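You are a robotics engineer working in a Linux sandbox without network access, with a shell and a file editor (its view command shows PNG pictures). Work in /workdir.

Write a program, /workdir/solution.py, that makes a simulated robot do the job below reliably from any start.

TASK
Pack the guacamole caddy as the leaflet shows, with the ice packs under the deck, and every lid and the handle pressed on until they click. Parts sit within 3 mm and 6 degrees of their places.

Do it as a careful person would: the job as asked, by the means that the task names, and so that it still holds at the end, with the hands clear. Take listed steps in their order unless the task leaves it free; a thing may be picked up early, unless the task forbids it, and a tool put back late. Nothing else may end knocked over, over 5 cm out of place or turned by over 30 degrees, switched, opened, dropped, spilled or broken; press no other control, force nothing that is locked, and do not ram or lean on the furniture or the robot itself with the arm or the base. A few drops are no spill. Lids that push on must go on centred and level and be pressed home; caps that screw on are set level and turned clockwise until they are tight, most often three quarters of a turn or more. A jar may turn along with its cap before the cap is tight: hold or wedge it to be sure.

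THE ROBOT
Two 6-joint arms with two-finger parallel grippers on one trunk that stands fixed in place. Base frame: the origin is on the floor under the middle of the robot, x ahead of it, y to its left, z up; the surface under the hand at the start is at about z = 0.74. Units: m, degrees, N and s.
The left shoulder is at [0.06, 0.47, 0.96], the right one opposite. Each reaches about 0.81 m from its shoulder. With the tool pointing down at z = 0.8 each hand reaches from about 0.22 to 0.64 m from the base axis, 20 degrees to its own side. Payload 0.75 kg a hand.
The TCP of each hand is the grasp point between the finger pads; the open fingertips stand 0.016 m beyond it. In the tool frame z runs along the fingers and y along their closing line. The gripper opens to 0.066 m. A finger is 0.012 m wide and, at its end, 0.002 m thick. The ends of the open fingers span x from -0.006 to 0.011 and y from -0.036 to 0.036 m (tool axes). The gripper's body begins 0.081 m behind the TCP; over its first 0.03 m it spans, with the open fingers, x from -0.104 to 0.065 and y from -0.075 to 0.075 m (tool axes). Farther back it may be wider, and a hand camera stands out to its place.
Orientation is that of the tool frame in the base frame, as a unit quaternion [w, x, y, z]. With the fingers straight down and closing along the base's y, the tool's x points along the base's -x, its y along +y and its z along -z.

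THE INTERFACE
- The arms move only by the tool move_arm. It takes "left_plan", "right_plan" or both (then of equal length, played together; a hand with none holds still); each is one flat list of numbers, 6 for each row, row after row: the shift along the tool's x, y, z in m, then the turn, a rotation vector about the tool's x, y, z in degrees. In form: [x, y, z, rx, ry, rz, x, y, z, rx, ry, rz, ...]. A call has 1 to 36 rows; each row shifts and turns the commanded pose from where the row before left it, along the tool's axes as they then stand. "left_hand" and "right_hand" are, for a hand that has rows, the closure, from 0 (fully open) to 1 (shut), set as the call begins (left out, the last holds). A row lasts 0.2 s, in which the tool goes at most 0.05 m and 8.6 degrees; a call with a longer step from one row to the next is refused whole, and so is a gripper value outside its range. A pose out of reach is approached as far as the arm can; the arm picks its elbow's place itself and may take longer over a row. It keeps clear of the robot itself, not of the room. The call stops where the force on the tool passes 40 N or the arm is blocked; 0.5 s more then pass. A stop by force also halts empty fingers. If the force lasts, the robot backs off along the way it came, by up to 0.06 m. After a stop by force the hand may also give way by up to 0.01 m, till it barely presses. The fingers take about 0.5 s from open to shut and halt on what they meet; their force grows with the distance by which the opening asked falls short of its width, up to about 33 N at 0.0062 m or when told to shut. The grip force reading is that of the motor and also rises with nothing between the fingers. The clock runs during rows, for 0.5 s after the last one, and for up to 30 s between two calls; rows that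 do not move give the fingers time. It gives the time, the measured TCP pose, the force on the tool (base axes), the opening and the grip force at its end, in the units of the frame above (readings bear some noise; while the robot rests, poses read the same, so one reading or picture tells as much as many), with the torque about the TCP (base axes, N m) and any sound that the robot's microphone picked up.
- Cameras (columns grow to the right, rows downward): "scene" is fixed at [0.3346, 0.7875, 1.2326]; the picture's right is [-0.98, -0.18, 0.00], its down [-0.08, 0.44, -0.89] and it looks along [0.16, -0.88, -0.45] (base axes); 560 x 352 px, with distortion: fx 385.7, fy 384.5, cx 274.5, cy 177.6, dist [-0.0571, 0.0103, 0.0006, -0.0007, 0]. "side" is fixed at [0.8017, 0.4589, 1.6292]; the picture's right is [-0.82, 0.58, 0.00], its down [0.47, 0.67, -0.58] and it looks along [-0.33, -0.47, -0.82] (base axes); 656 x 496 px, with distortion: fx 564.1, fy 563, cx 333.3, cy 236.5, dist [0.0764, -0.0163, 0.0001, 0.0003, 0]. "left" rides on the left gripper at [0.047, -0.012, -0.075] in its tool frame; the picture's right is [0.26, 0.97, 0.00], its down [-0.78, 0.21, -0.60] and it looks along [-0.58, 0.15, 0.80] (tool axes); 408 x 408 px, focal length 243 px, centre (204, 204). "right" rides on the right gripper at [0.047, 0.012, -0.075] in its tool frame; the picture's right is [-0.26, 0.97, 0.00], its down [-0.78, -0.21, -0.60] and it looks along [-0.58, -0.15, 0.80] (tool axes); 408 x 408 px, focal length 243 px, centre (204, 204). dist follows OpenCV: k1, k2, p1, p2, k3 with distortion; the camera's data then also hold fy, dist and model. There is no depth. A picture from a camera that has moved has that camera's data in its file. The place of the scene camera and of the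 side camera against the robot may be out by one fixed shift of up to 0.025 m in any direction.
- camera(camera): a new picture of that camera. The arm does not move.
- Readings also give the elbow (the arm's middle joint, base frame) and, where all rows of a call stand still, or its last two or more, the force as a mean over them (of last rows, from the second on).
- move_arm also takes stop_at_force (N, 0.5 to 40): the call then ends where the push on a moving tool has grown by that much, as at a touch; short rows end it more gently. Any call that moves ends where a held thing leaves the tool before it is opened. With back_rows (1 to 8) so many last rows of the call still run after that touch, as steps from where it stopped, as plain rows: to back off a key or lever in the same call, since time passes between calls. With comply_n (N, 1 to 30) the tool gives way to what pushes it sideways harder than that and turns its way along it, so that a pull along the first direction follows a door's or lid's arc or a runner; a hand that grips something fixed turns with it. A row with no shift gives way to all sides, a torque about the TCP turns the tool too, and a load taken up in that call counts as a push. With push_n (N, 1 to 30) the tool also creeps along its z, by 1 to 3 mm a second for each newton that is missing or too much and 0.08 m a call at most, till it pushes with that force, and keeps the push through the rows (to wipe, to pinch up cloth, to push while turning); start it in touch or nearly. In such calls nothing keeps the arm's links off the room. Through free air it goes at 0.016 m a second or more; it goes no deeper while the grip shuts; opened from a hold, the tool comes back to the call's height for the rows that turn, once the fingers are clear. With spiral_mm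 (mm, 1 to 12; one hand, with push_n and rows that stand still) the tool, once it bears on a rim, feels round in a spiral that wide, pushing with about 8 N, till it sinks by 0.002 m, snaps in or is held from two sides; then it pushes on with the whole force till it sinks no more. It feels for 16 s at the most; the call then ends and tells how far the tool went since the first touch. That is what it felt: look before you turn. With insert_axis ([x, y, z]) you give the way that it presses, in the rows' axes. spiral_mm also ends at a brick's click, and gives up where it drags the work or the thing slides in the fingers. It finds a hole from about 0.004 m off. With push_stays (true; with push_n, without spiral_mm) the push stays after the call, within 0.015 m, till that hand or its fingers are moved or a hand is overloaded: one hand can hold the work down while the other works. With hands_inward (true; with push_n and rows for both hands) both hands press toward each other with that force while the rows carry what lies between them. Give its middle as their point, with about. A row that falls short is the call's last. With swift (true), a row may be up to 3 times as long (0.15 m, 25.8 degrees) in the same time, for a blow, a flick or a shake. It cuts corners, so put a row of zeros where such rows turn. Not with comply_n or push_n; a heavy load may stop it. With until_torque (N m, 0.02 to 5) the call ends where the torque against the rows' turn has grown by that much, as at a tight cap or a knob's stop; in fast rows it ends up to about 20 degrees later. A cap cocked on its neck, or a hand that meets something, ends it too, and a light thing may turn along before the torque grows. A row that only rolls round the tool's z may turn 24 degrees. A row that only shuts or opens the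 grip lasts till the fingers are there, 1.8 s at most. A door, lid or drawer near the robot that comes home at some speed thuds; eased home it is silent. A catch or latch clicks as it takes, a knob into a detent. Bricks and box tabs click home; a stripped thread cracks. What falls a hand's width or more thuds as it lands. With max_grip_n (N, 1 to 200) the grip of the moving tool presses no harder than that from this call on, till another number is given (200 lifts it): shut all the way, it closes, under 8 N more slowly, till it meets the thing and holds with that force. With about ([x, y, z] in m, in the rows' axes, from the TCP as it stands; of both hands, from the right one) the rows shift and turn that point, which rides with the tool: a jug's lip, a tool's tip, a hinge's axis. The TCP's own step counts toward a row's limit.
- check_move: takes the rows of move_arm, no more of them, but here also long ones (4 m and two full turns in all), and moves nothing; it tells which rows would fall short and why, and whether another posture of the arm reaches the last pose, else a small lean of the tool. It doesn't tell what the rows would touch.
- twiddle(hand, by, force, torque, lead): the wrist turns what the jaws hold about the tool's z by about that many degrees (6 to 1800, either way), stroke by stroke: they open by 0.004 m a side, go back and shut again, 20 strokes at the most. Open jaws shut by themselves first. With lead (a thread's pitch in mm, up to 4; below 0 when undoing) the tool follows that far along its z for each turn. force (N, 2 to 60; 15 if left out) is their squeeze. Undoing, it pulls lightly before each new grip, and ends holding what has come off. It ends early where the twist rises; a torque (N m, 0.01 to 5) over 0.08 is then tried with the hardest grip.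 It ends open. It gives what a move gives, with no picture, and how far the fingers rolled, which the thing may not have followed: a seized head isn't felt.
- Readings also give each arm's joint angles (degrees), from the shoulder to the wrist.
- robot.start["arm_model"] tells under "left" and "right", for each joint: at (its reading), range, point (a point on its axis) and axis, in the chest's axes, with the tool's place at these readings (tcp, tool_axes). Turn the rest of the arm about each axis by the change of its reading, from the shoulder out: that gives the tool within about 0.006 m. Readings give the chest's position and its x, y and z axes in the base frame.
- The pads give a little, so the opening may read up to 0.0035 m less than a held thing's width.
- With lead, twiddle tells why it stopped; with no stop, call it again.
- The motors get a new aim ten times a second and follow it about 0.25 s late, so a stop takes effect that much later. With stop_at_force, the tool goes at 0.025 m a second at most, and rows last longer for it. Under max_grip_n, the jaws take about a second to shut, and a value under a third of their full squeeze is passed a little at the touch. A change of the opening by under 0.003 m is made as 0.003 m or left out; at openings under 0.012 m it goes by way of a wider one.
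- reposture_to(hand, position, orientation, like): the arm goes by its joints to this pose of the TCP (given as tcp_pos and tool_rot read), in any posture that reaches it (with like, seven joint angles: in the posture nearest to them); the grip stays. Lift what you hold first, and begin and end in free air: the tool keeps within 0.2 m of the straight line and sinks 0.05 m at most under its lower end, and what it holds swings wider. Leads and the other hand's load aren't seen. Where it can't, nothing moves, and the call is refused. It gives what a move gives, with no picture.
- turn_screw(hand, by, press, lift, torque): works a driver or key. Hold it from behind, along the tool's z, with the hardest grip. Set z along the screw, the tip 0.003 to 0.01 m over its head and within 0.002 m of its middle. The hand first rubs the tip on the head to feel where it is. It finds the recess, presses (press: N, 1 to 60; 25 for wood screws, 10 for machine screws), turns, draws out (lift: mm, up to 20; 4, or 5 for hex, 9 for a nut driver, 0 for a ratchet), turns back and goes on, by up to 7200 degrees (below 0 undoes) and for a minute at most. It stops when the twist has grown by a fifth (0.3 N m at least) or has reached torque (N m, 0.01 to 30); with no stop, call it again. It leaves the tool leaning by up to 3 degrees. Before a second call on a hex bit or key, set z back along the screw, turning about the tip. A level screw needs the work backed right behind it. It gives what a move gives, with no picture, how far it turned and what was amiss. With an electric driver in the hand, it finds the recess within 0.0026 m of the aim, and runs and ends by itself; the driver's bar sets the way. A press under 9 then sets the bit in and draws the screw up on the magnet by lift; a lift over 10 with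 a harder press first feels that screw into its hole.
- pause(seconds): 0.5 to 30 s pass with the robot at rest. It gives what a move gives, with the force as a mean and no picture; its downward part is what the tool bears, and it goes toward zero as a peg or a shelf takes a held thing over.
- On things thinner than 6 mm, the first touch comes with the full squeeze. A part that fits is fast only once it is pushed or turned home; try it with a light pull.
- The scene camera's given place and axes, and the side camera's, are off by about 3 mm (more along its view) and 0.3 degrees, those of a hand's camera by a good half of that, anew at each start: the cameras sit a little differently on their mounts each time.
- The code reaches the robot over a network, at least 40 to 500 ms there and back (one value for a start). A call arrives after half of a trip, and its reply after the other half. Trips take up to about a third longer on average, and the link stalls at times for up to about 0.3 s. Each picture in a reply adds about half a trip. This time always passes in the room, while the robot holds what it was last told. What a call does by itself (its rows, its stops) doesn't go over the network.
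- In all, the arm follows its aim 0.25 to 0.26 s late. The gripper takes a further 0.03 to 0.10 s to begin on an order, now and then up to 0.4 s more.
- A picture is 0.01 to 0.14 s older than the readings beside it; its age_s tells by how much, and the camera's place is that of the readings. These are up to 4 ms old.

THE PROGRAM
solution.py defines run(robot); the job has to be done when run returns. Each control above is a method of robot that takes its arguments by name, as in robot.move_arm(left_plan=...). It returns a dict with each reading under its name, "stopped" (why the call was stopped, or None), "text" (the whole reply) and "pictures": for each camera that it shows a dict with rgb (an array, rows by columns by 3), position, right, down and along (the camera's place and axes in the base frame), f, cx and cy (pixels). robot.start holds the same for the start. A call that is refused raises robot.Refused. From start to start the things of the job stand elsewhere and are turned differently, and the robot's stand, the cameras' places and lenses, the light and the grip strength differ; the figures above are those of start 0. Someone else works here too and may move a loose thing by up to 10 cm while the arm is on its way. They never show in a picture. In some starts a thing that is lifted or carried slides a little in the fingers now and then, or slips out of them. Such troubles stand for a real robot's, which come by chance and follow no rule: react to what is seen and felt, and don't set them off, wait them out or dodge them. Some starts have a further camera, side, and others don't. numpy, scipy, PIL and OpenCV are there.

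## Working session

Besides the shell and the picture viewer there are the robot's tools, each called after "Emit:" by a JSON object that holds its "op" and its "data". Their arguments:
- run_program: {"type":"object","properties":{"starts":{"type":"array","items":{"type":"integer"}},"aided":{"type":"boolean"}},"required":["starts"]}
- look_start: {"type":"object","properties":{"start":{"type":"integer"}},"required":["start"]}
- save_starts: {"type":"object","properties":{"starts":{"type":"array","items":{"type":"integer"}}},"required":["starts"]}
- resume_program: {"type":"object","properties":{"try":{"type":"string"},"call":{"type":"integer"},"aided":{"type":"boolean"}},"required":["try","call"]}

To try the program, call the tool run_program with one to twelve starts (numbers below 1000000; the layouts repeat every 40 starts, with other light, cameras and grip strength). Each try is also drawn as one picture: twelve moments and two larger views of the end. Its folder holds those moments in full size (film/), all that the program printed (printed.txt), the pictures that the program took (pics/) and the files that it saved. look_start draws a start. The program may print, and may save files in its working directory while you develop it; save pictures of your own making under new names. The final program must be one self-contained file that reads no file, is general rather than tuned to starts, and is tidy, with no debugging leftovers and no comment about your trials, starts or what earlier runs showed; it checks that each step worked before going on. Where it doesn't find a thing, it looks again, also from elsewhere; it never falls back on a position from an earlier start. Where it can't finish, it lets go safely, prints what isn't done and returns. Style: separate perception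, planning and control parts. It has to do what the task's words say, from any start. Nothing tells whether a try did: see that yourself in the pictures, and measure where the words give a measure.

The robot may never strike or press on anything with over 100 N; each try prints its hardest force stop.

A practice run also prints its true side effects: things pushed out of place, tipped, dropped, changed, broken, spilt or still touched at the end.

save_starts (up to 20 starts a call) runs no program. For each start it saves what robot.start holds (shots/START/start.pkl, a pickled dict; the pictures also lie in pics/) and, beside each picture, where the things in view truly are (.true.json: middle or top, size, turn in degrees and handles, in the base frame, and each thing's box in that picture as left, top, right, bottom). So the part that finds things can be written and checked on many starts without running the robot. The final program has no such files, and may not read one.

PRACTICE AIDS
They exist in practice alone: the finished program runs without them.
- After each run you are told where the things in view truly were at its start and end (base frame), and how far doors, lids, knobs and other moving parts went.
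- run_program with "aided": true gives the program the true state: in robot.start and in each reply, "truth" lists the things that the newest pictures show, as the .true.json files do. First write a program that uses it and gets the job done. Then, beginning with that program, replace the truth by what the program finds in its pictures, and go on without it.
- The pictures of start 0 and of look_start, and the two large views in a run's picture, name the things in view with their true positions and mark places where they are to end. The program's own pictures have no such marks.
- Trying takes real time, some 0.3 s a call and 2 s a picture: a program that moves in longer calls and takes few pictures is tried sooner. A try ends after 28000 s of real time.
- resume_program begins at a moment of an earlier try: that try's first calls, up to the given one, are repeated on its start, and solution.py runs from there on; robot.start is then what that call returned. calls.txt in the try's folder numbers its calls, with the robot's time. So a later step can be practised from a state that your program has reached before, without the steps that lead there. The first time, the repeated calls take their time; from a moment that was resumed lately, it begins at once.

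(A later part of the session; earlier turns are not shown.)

```bash
cd /workdir && ls -la . src exp tools runs
```

```text
.:
total 64
drwxr-xr-x 10 agent agent  4096 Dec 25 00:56 .
drwxr-xr-x 22 root  root   4096 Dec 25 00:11 ..
drwxr-xr-x  2 agent agent  4096 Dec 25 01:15 exp
drwxr-xr-x  2 agent agent  4096 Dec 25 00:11 pics
drwxr-xr-x 11 agent agent  4096 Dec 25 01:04 runs
drwxr-xr-x 42 agent agent  4096 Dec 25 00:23 shots
-rw-r--r--  1 agent agent 18913 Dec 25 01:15 solution.py
drwxr-xr-x  2 agent agent  4096 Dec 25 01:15 src
drwxr-xr-x  3 agent agent  4096 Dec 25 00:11 start0
drwxr-xr-x  2 agent agent  4096 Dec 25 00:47 tools
drwxr-xr-x  2 agent agent  4096 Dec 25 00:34 view

exp:
total 36
drwxr-xr-x  2 agent agent 4096 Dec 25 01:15 .
drwxr-xr-x 10 agent agent 4096 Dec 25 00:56 ..
-rw-r--r--  1 agent agent 7812 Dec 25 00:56 servo1.py
-rw-r--r--  1 agent agent 6041 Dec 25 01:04 servo2.py
-rw-r--r--  1 agent agent 5357 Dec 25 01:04 servo_base.py
-rw-r--r--  1 agent agent  938 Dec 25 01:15 survey.py

runs:
total 44
drwxr-xr-x 11 agent agent 4096 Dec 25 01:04 .
drwxr-xr-x 10 agent agent 4096 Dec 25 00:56 ..
drwxr-xr-x  3 agent agent 4096 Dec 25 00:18 002_start1
drwxr-xr-x  4 agent agent 4096 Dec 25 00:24 004_start0
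drwxr-xr-x  4 agent agent 4096 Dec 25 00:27 005_start0
drwxr-xr-x  4 agent agent 4096 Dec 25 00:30 006_start0
drwxr-xr-x  4 agent agent 4096 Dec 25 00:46 007_start0
drwxr-xr-x  4 agent agent 4096 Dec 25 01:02 008_start0
drwxr-xr-x  4 agent agent 4096 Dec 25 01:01 008_start1
drwxr-xr-x  4 agent agent 4096 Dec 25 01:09 009_start0
drwxr-xr-x  4 agent agent 4096 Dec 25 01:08 009_start2

src:
total 28
drwxr-xr-x  2 agent agent  4096 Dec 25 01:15 .
drwxr-xr-x 10 agent agent  4096 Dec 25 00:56 ..
-rw-r--r--  1 agent agent  7037 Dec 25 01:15 a_geometry.py
-rw-r--r--  1 agent agent 10938 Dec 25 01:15 e_arm.py

tools:
total 44
drwxr-xr-x  2 agent agent 4096 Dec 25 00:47 .
drwxr-xr-x 10 agent agent 4096 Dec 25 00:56 ..
-rw-r--r--  1 agent agent 1594 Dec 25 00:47 cal0.py
-rw-r--r--  1 agent agent  313 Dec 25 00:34 dev.py
-rw-r--r--  1 agent agent 2255 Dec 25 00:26 explore_base.py
-rw-r--r--  1 agent agent 6980 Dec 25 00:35 fit0.py
-rw-r--r--  1 agent agent 5625 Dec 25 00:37 geo.py
-rw-r--r--  1 agent agent 1202 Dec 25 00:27 mont.py
-rw-r--r--  1 agent agent  326 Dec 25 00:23 truth.py
```

```bash
cd /workdir && cat src/a_geometry.py src/e_arm.py exp/survey.py
```

```text
import cv2
import numpy as np
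from scipy.spatial.transform import Rotation

MM = 0.001
X, Y, Z = np.eye(3)

# ======================================================================
# Geometry
# ======================================================================


def spin(vector):
    return cv2.Rodrigues(np.array(vector, float))[0]


def turn(axis, degrees):
    return spin(np.asarray(axis, float) * np.radians(degrees))


def rotvec(rot):
    return Rotation.from_matrix(rot).as_rotvec()


def frame(pos=(0, 0, 0), rot=None):
    pose = np.eye(4)
    pose[:3, 3] = pos
    if rot is not None:
        pose[:3, :3] = rot
    return pose


def flat(x, y, z, yaw=0.0):
    return frame((x, y, z), turn(Z, yaw))


def inverse(pose):
    return frame(-pose[:3, :3].T @ pose[:3, 3], pose[:3, :3].T)


def carry(pose, points):
    return np.asarray(points, float) @ pose[:3, :3].T + pose[:3, 3]


def nudged(pose, step):
    """The pose shifted by step[:3] and turned about its own origin by step[3:], in outer axes."""
    return frame(pose[:3, 3] + step[:3], spin(step[3:]) @ pose[:3, :3])


def gap(pose, origin):
    """The step that nudges origin to pose."""
    return np.r_[pose[:3, 3] - origin[:3, 3], rotvec(pose[:3, :3] @ origin[:3, :3].T)]


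def transport(offset):
    """Turns a small step of a body, given at its origin, into the step at this offset from it."""
    matrix = np.eye(6)
    matrix[:3, 3:] = np.cross(np.eye(3), offset).T
    return matrix


def pointing(pos, azimuth=0.0, pitch=0.0, lean=0.0):
    """A tool pose: fingers down, tipped forward by pitch and sideways by lean, the camera facing the azimuth."""
    return frame(pos, turn(Z, azimuth) @ turn(Y, 180 - pitch) @ turn(X, lean))


def yaw_of(pose):
    return np.degrees(np.arctan2(pose[1, 0] - pose[0, 1], pose[0, 0] + pose[1, 1]))


def tilt_of(pose):
    return np.degrees(np.arccos(np.clip(pose[2, 2], -1, 1)))


def wrap(degrees, period=360.0):
    return (degrees + period / 2) % period - period / 2


def unit(vector):
    return vector / np.maximum(np.linalg.norm(vector, axis=-1, keepdims=True), 1e-12)


class Loft:
    """A body of rounded rectangles stacked along z; a ring is (z, half x, half y, corner radius) in mm.

    A hollow loft is cut out of the solid ones. Rings named in creases show as a line from both sides,
    those named in unseen are never used as edges."""

    def __init__(self, rings, colour, at=(0, 0, 0), rot=None, hollow=False, creases=(), unseen=(), plain=False):
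        self.rings = np.array([r if len(r) == 4 else (r[0], r[1], r[1], r[1]) for r in rings], float) * MM
        self.pose = frame(np.array(at) * MM, rot)
        self.colour, self.hollow, self.plain = colour, hollow, plain
        z, a, b, r = (self.rings[:, i, None] for i in range(4))
        steps = 12 if r.max() > 12 * MM else 5
        angle = np.concatenate([np.linspace(0, 90, steps + 1) + 90 * k for k in range(4)])
        sign_x = np.repeat([1, -1, -1, 1], steps + 1)
        sign_y = np.repeat([1, 1, -1, -1], steps + 1)
        cos, sin = np.cos(np.radians(angle)), np.sin(np.radians(angle))
        grid = np.stack([sign_x * (a - r) + r * cos, sign_y * (b - r) + r * sin, z + 0 * cos], -1)
        middle = np.radians((angle + np.r_[angle[1:], 360]) / 2)
        along = np.stack([-np.sin(middle), np.cos(middle), 0 * middle], -1)
        ahead = np.roll(grid, -1, 1)
        normals = unit(np.cross(along, np.diff(grid + ahead, axis=0))) * (-1 if hollow else 1)
        cap = np.broadcast_to(Z, along.shape)[None]
        normals = np.concatenate([-cap, normals, cap])
        crease = np.isin(np.arange(len(grid)), np.array(creases, int) % len(grid))
        shown = ~np.isin(np.arange(len(grid)), np.array(unseen, int) % len(grid))
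        count = len(angle)
        sides = normals[1:-1]
        rows = [(grid[shown], ahead[shown], normals[:-1][shown], normals[1:][shown], np.repeat(crease[shown], count)),
                (grid[:-1], grid[1:], np.roll(sides, 1, 1), sides, np.zeros((len(grid) - 1) * count, bool))]
        start, end, left, right = (np.concatenate([row[i].reshape(-1, 3) for row in rows]) for i in range(4))
        keep = np.linalg.norm(end - start, axis=1) > 1e-6
        outward = self.pose[:3, :3].T
        self.lines = (carry(self.pose, start[keep]), carry(self.pose, end[keep]), left[keep] @ outward,
                      right[keep] @ outward, np.concatenate([row[4] for row in rows])[keep])
        self.points = carry(self.pose, grid.reshape(-1, 3))

    def distance(self, points):
        """Roughly how far points lie outside; below zero within."""
        local = (points - self.pose[:3, 3]) @ self.pose[:3, :3]
        z = local[..., 2]
        levels = self.rings[:, 0] + np.arange(len(self.rings)) * 1e-9
        a, b, r = (np.interp(z, levels, self.rings[:, i]) for i in (1, 2, 3))
        qx, qy = np.abs(local[..., 0]) - a + r, np.abs(local[..., 1]) - b + r
        side = np.hypot(np.maximum(qx, 0), np.maximum(qy, 0)) + np.minimum(np.maximum(qx, qy), 0) - r
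        end = np.maximum(levels[0] - z, z - levels[-1])
        if self.hollow:
            return np.maximum(side, end - 1 * MM)
        return np.hypot(np.maximum(side, 0), np.maximum(end, 0)) + np.minimum(np.maximum(side, end), 0)


class Shape:
    """A part's form: lofts in the part's frame, whose origin is the middle of its foot."""

    def __init__(self, *lofts):
        self.lofts = lofts
        self.points = np.concatenate([loft.points for loft in lofts])
        self.low, self.high = self.points.min(0), self.points.max(0)
        drawn = [loft for loft in lofts if not loft.plain]
        self.lines = [np.concatenate([loft.lines[i] for loft in drawn]) for i in range(5)]
        self.colours = np.concatenate([[loft.colour] * len(loft.lines[0]) for loft in drawn])

    def distance(self, points):
        total = np.full(points.shape[:-1], np.inf)
        for loft in self.lofts:
            d = loft.distance(points)
            total = np.maximum(total, -d) if loft.hollow else np.minimum(total, d)
        return total

    def blocks(self, eye, points):
        """Which of the points (in this part's frame) the part hides from the eye."""
        way = eye - points
        length = np.linalg.norm(way, axis=1)
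        way = way / length[:, None]
        safe = np.where(np.abs(way) < 1e-9, 1e-9, way)
        t0, t1 = (self.low - points) / safe, (self.high - points) / safe
        enter = np.maximum(np.minimum(t0, t1).max(1), 1 * MM)
        leave = np.minimum(np.maximum(t0, t1).min(1), length)
        hit = np.flatnonzero(leave > enter)
        hidden = np.zeros(len(points), bool)
        if len(hit):
            counts = np.ceil((leave - enter)[hit] / (1.5 * MM)).astype(int)
            ray = np.repeat(hit, counts)
            index = np.arange(counts.sum()) - np.repeat(np.cumsum(counts) - counts, counts)
            probes = points[ray] + way[ray] * (enter[ray] + (index + 0.5) * 1.5 * MM)[:, None]
            hidden[ray[self.distance(probes) < -0.25 * MM]] = True
        return hidden


# ======================================================================
# Control: one arm
# ======================================================================


class Linkage:
    """Kinematics of an arm. Angles are in degrees: waist, shoulder, elbow, forearm, pitch, roll."""

    USED = [0, 1, 3, 4, 5, 6]

    def __init__(self, model, chest):
        point = np.array(model["point"])
        upper, fore = point[3] - point[1], point[5] - point[3]
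        self.shoulder = np.array(chest) + point[1]
        self.upper, self.fore = np.linalg.norm(upper), np.linalg.norm(fore)
        self.hand = np.linalg.norm(model["tcp"] - point[5])
        self.bend = np.degrees(np.arctan2(upper[:2] @ unit(fore[:2]), upper[2])) - model["at"][1]
        self.links = (0 * Z, self.upper * turn(Y, self.bend)[:, 2], 0 * Z, self.fore * Z, 0 * Z, self.hand * Z)
        self.low, self.high = (np.array(model["range"])[self.USED] + [8, -8]).T
        self.low[[2, 4]] = self.bend + 23, 15
        pose = frame(np.array(chest) + model["tcp"], np.array(model["tool_axes"]).T)
        axes = self.forward(self.solve(pose))[1][3:].T
        self.signs = np.sign((axes * np.array(model["axis"])[self.USED]).sum(1))

    def forward(self, q):
        """The tool's pose, and how it moves for each radian of each joint."""
        rot, place, axes, points = np.eye(3), self.shoulder, [], []
        for axis, angle, link in zip((Z, Y, Y, Z, Y, Z), q, self.links):
            axes.append(rot @ axis)
            points.append(place)
            rot = rot @ turn(axis, angle)
            place = place + rot @ link
        return frame(place, rot), np.hstack([np.cross(axes, place - np.array(points)), axes]).T

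    def solve(self, pose):
        """The elbow-up angles for a pose; one that is too far gets a straight arm."""
        x, y, z = pose[:3, 3] - self.hand * pose[:3, 2] - self.shoulder
        span = np.clip(np.sqrt(x * x + y * y + z * z), 0.05, self.upper + self.fore - MM)
        bearing, slope = np.degrees([np.arctan2(y, x), np.arctan2(np.hypot(x, y), z)])
        up, down = (np.degrees(np.arccos((a * a + span * span - b * b) / (2 * a * span)))
                    for a, b in ((self.upper, self.fore), (self.fore, self.upper)))
        wrist = (turn(Z, bearing) @ turn(Y, slope + down)).T @ pose[:3, :3]
        hand = np.arctan2(wrist[1, 2], wrist[0, 2]), np.arccos(np.clip(wrist[2, 2], -1, 1)), \
            np.arctan2(wrist[2, 1], -wrist[2, 0])
        return np.array([bearing, slope - up - self.bend, up + down + self.bend, *np.degrees(hand)])

    def slack(self, q):
        """How many degrees the angles stay off the ends of their useful range."""
        return np.minimum(q - self.low, self.high - q).min(-1)


class Friction:
    """Learns by how many degrees each joint's aim has to lead it before it moves."""

    SCATTER = np.array([0.1, 0.16, 0.25, 0.18, 0.2, 0.18])

    def __init__(self):
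        self.learnt = np.zeros((6, 2))
        self.cov = np.array([np.diag([0.2, half * 0.25]) ** 2 for half in self.band(np.zeros(6))[1]])

    @staticmethod
    def band(q):
        shoulder = 0.85 + 0.011 * q[1]
        return np.array([0, 0.55 - shoulder, 0.15, 0.1, -0.2, 0]), np.array([0.17, shoulder, 0.47, 0.1, 0.17, 0.12])

    def lead(self, q, way):
        middle, half = self.band(q)
        return middle + self.learnt[:, 0] + way * np.maximum(half + self.learnt[:, 1], 0.3 * half)

    def doubt(self, degrees):
        self.cov[:, 0, 0] += degrees ** 2

    def learn(self, way, shortfall):
        for j in np.flatnonzero(way):
            row = np.array([1, way[j]])
            gain = self.cov[j] @ row / (row @ self.cov[j] @ row + self.SCATTER[j] ** 2)
            self.learnt[j] += gain * np.clip(shortfall[j], -0.8, 0.8)
            self.cov[j] -= np.outer(gain, row @ self.cov[j])


class Arm:
    """Moves one hand to true poses, making up for the errors of its readings and for friction.

    error holds what the pictures tell: joint offsets (6), a twist of the hand (6), a shift of the
    arm's foot (3) and a small twist that is only valid near the present posture (6)."""

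    STIFFNESS = np.array([135, 240, 320, 30, 120, 8.0])
    SPREAD = np.r_[np.radians([1.5, 1.5, 1.5, 2, 2, 2.5]), [1.5 * MM] * 3, np.radians([0.4] * 3), [2 * MM] * 3,
                   [0.6 * MM] * 3, np.radians([0.15] * 3)]

    def __init__(self, robot, side):
        self.robot, self.side = robot, side
        self.linkage = Linkage(robot.start["arm_model"][side], robot.start["chest position"])
        self.friction = Friction()
        self.error = np.zeros(len(self.SPREAD))
        self.clicks = 0
        self.read(robot.start)
        self.aim = self.linkage.forward(self.q)[0]
        self.mount = inverse(self.aim) @ camera_pose(robot.start["pictures"][side])
        self.lens = self.mount.copy()

    def read(self, reply):
        q = np.array(reply[self.side + "_joint angles"])[Linkage.USED] * self.linkage.signs
        pose, motion = self.linkage.forward(q)
        shift = np.radians(motion[:3])
        miss = reply[self.side + "_tcp_pos"] - pose[:3, 3]
        self.q = q + shift.T @ np.linalg.solve(shift @ shift.T + 1e-5 * np.eye(3), miss)
        self.width = reply[self.side + "_gripper_width"]
        self.force = np.array(reply[self.side + "_ft_force"])
        self.stopped = reply["stopped"]
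        self.clicks += "click" in reply["text"]

    def picture(self):
        picture = self.robot.camera(camera=self.side)["pictures"][self.side]
        self.q = self.linkage.solve(camera_pose(picture) @ inverse(self.mount))
        return picture

    def locate(self, q):
        """The true pose at these readings, and how it moves with each entry of error."""
        pose, motion = self.linkage.forward(q + np.degrees(self.error[:6]))
        pose = nudged(pose @ nudged(np.eye(4), self.error[6:12]), self.drift())
        return pose, np.hstack([motion, np.kron(np.eye(2), pose[:3, :3]), np.eye(6)[:, :3], np.eye(6)])

    def drift(self):
        return self.error[15:] + np.r_[self.error[12:15], 0, 0, 0]

    def world(self):
        return self.locate(self.q)[0]

    def joints(self, pose):
        pose = nudged(pose, -self.drift()) @ inverse(nudged(np.eye(4), self.error[6:12]))
        return self.linkage.solve(pose) - np.degrees(self.error[:6])

    def path(self, start, end, step):
        """Poses from start to end, about step apart, that turn the way round that the wrist allows."""
        change = self.joints(end) - self.joints(start)
        swing = change[0] - change[5]
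        rest = rotvec(start[:3, :3].T @ turn(Z, -swing) @ end[:3, :3])
        wrists = [pose[:3, 3] - self.linkage.hand * pose[:3, 2] for pose in (start, end)]
        length = max(np.linalg.norm(end[:3, 3] - start[:3, 3]), 0.3 * np.linalg.norm(gap(end, start)[3:]),
                     0.3 * np.radians(abs(swing)) * (abs(swing) > 90))
        poses = []
        for t in np.linspace(0, 1, int(length / step) + 2)[1:]:
            rot = turn(Z, swing * t) @ start[:3, :3] @ spin(rest * t)
            poses.append(frame(wrists[0] + (wrists[1] - wrists[0]) * t + self.linkage.hand * rot[:, 2], rot))
        return poses

    def send(self, aims, **options):
        """Plays a list of joint aims as rows of move_arm."""
        rows = []
        for q in aims:
            step = gap(self.linkage.forward(q)[0], self.aim)
            count = int(max(np.linalg.norm(step[:3]) / 0.049, np.degrees(np.linalg.norm(step[3:])) / 8.4)) + 1
            for _ in range(count):
                back = self.aim[:3, :3].T
                rows.append(np.r_[back @ step[:3], np.degrees(back @ step[3:])] / count)
                self.aim = nudged(self.aim, step / count)
        for chunk in np.array_split(rows, (len(rows) + 35) // 36):
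            self.read(self.robot.move_arm(**{self.side + "_plan": chunk.ravel().tolist()}, **options))
            if self.stopped:
                self.aim = self.linkage.forward(self.q)[0]
                self.friction.doubt(0.5)
                return

    def drive(self, track, touching=False):
        """Takes the joints along a track, each aim leading by its friction, and then lets them rest."""
        way, held, ways = np.zeros(6), self.q, []
        for q in track:
            moving = np.abs(q - held) > 0.03
            way, held = np.where(moving, np.sign(q - held), way), np.where(moving, q, held)
            ways.append(way)
        aims = [q + self.friction.lead(q, w) for q, w in zip([self.q, *track], [ways[0], *ways])]
        rest = track[-1] + self.friction.lead(track[-1], way * [0.6, 0.5, 0.5, 1, 1, 1])
        self.friction.doubt(0.03 + min(0.004 * np.abs(track[-1] - self.q).max(), 0.15))
        self.send(aims + [aims[-1], rest])
        if not (touching or self.stopped):
            self.friction.learn(way, track[-1] - self.q)

    def follow(self, poses, touching=False):
        """Goes through the poses, easing into the last."""
        track = [self.joints(pose) for pose in poses]
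        last = track[-1] - ([self.q] + track)[-2]
        if np.abs(last).max() > 1.5:
            track[-1:] = [track[-1] - last * share for share in (0.4, 0.1, 0)]
        self.drive(track, touching)

    def glide(self, goal, step=0.02, touching=False):
        self.follow(self.path(self.world(), goal, step), touching)

    def trim(self, goal, focus, touching=False):
        """A short move that brings the focus (a point in the tool's frame) to where it lies at the goal.

        Small corrections are left to the wrist, which has the least friction."""
        pose, motion = self.locate(self.q)
        free = np.abs(self.joints(goal) - self.q) > [0.2, 0.12, 0.6, -1, -1, -1]
        weigh = transport(pose[:3, :3] @ focus) / np.repeat([0.3 * MM, 0.008], 3)[:, None]
        change = np.zeros(6)
        change[free] = np.linalg.lstsq(weigh @ motion[:, :6][:, free], weigh @ gap(goal, pose), rcond=None)[0]
        change = np.degrees(change) * (np.abs(change) > np.radians(0.05))
        count = int(np.linalg.norm(goal[:3, 3] - pose[:3, 3]) / (6 * MM)) + 1
        self.drive([self.q + change * (k + 1) / count for k in range(count)], touching)

    def press(self, newtons, point):
        """Pushes straight down through a point of the base frame for a moment, then lets off."""
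        pose, motion = self.locate(self.q)
        torque = -(transport(point - pose[:3, 3]) @ motion[:, :6])[2]
        way = np.clip(torque / 0.03, -1, 1)
        aims = [self.q + self.friction.lead(self.q, way) + np.degrees(torque * newtons * share / self.STIFFNESS)
                for share in (0, 0.25, 0.5, 0.75, 1, 1, 1, 0.5)]
        self.send(aims + [self.q + self.friction.lead(self.q, 0)])

    def jaws(self, opening, squeeze=200):
        still = [self.q + self.friction.lead(self.q, 0)]
        closure = float(np.clip(1 - opening / WIDEST, 0, 1))
        self.send(still * 4, max_grip_n=squeeze, **{self.side + "_hand": closure})

import pickle
WIDEST=.066
def camera_pose(picture):
    u, _, v = np.linalg.svd(np.stack([picture["right"], picture["down"], picture["along"]], 1))
    return frame(picture["position"], u @ v)
def run(robot):
    np.set_printoptions(linewidth=200,suppress=True,precision=2)
    R=Arm(robot,'right'); L=Arm(robot,'left'); out=[]
    for a,P in ((L,[(.30,.06,1.04,0,8),(.44,.06,1.0,0,16),(.50,.26,1.0,0,10),(.30,.33,1.04,0,8)]),(R,[(.30,-.42,1.04,0,8),(.50,-.42,1.0,0,10),(.48,-.18,1.0,10,12),(.30,-.17,1.04,0,8),(.42,-.33,.88,0,5),(.44,-.12,.89,30,10)])):
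        for p in P:
            g=pointing(p[:3],*p[3:]); a.glide(g,.04); d=gap(a.world(),g); print(a.side,a.q,a.linkage.slack(a.q).round(1),d[:3]*1000,np.degrees(d[3:]))
            r=robot.camera(camera=a.side); out.append(dict(side=a.side,pic=r['pictures'][a.side],truth=r.get('truth'),width=a.width,q=a.q))
    pickle.dump(dict(pics=out,start=robot.start),open('log.pkl','wb'))
```

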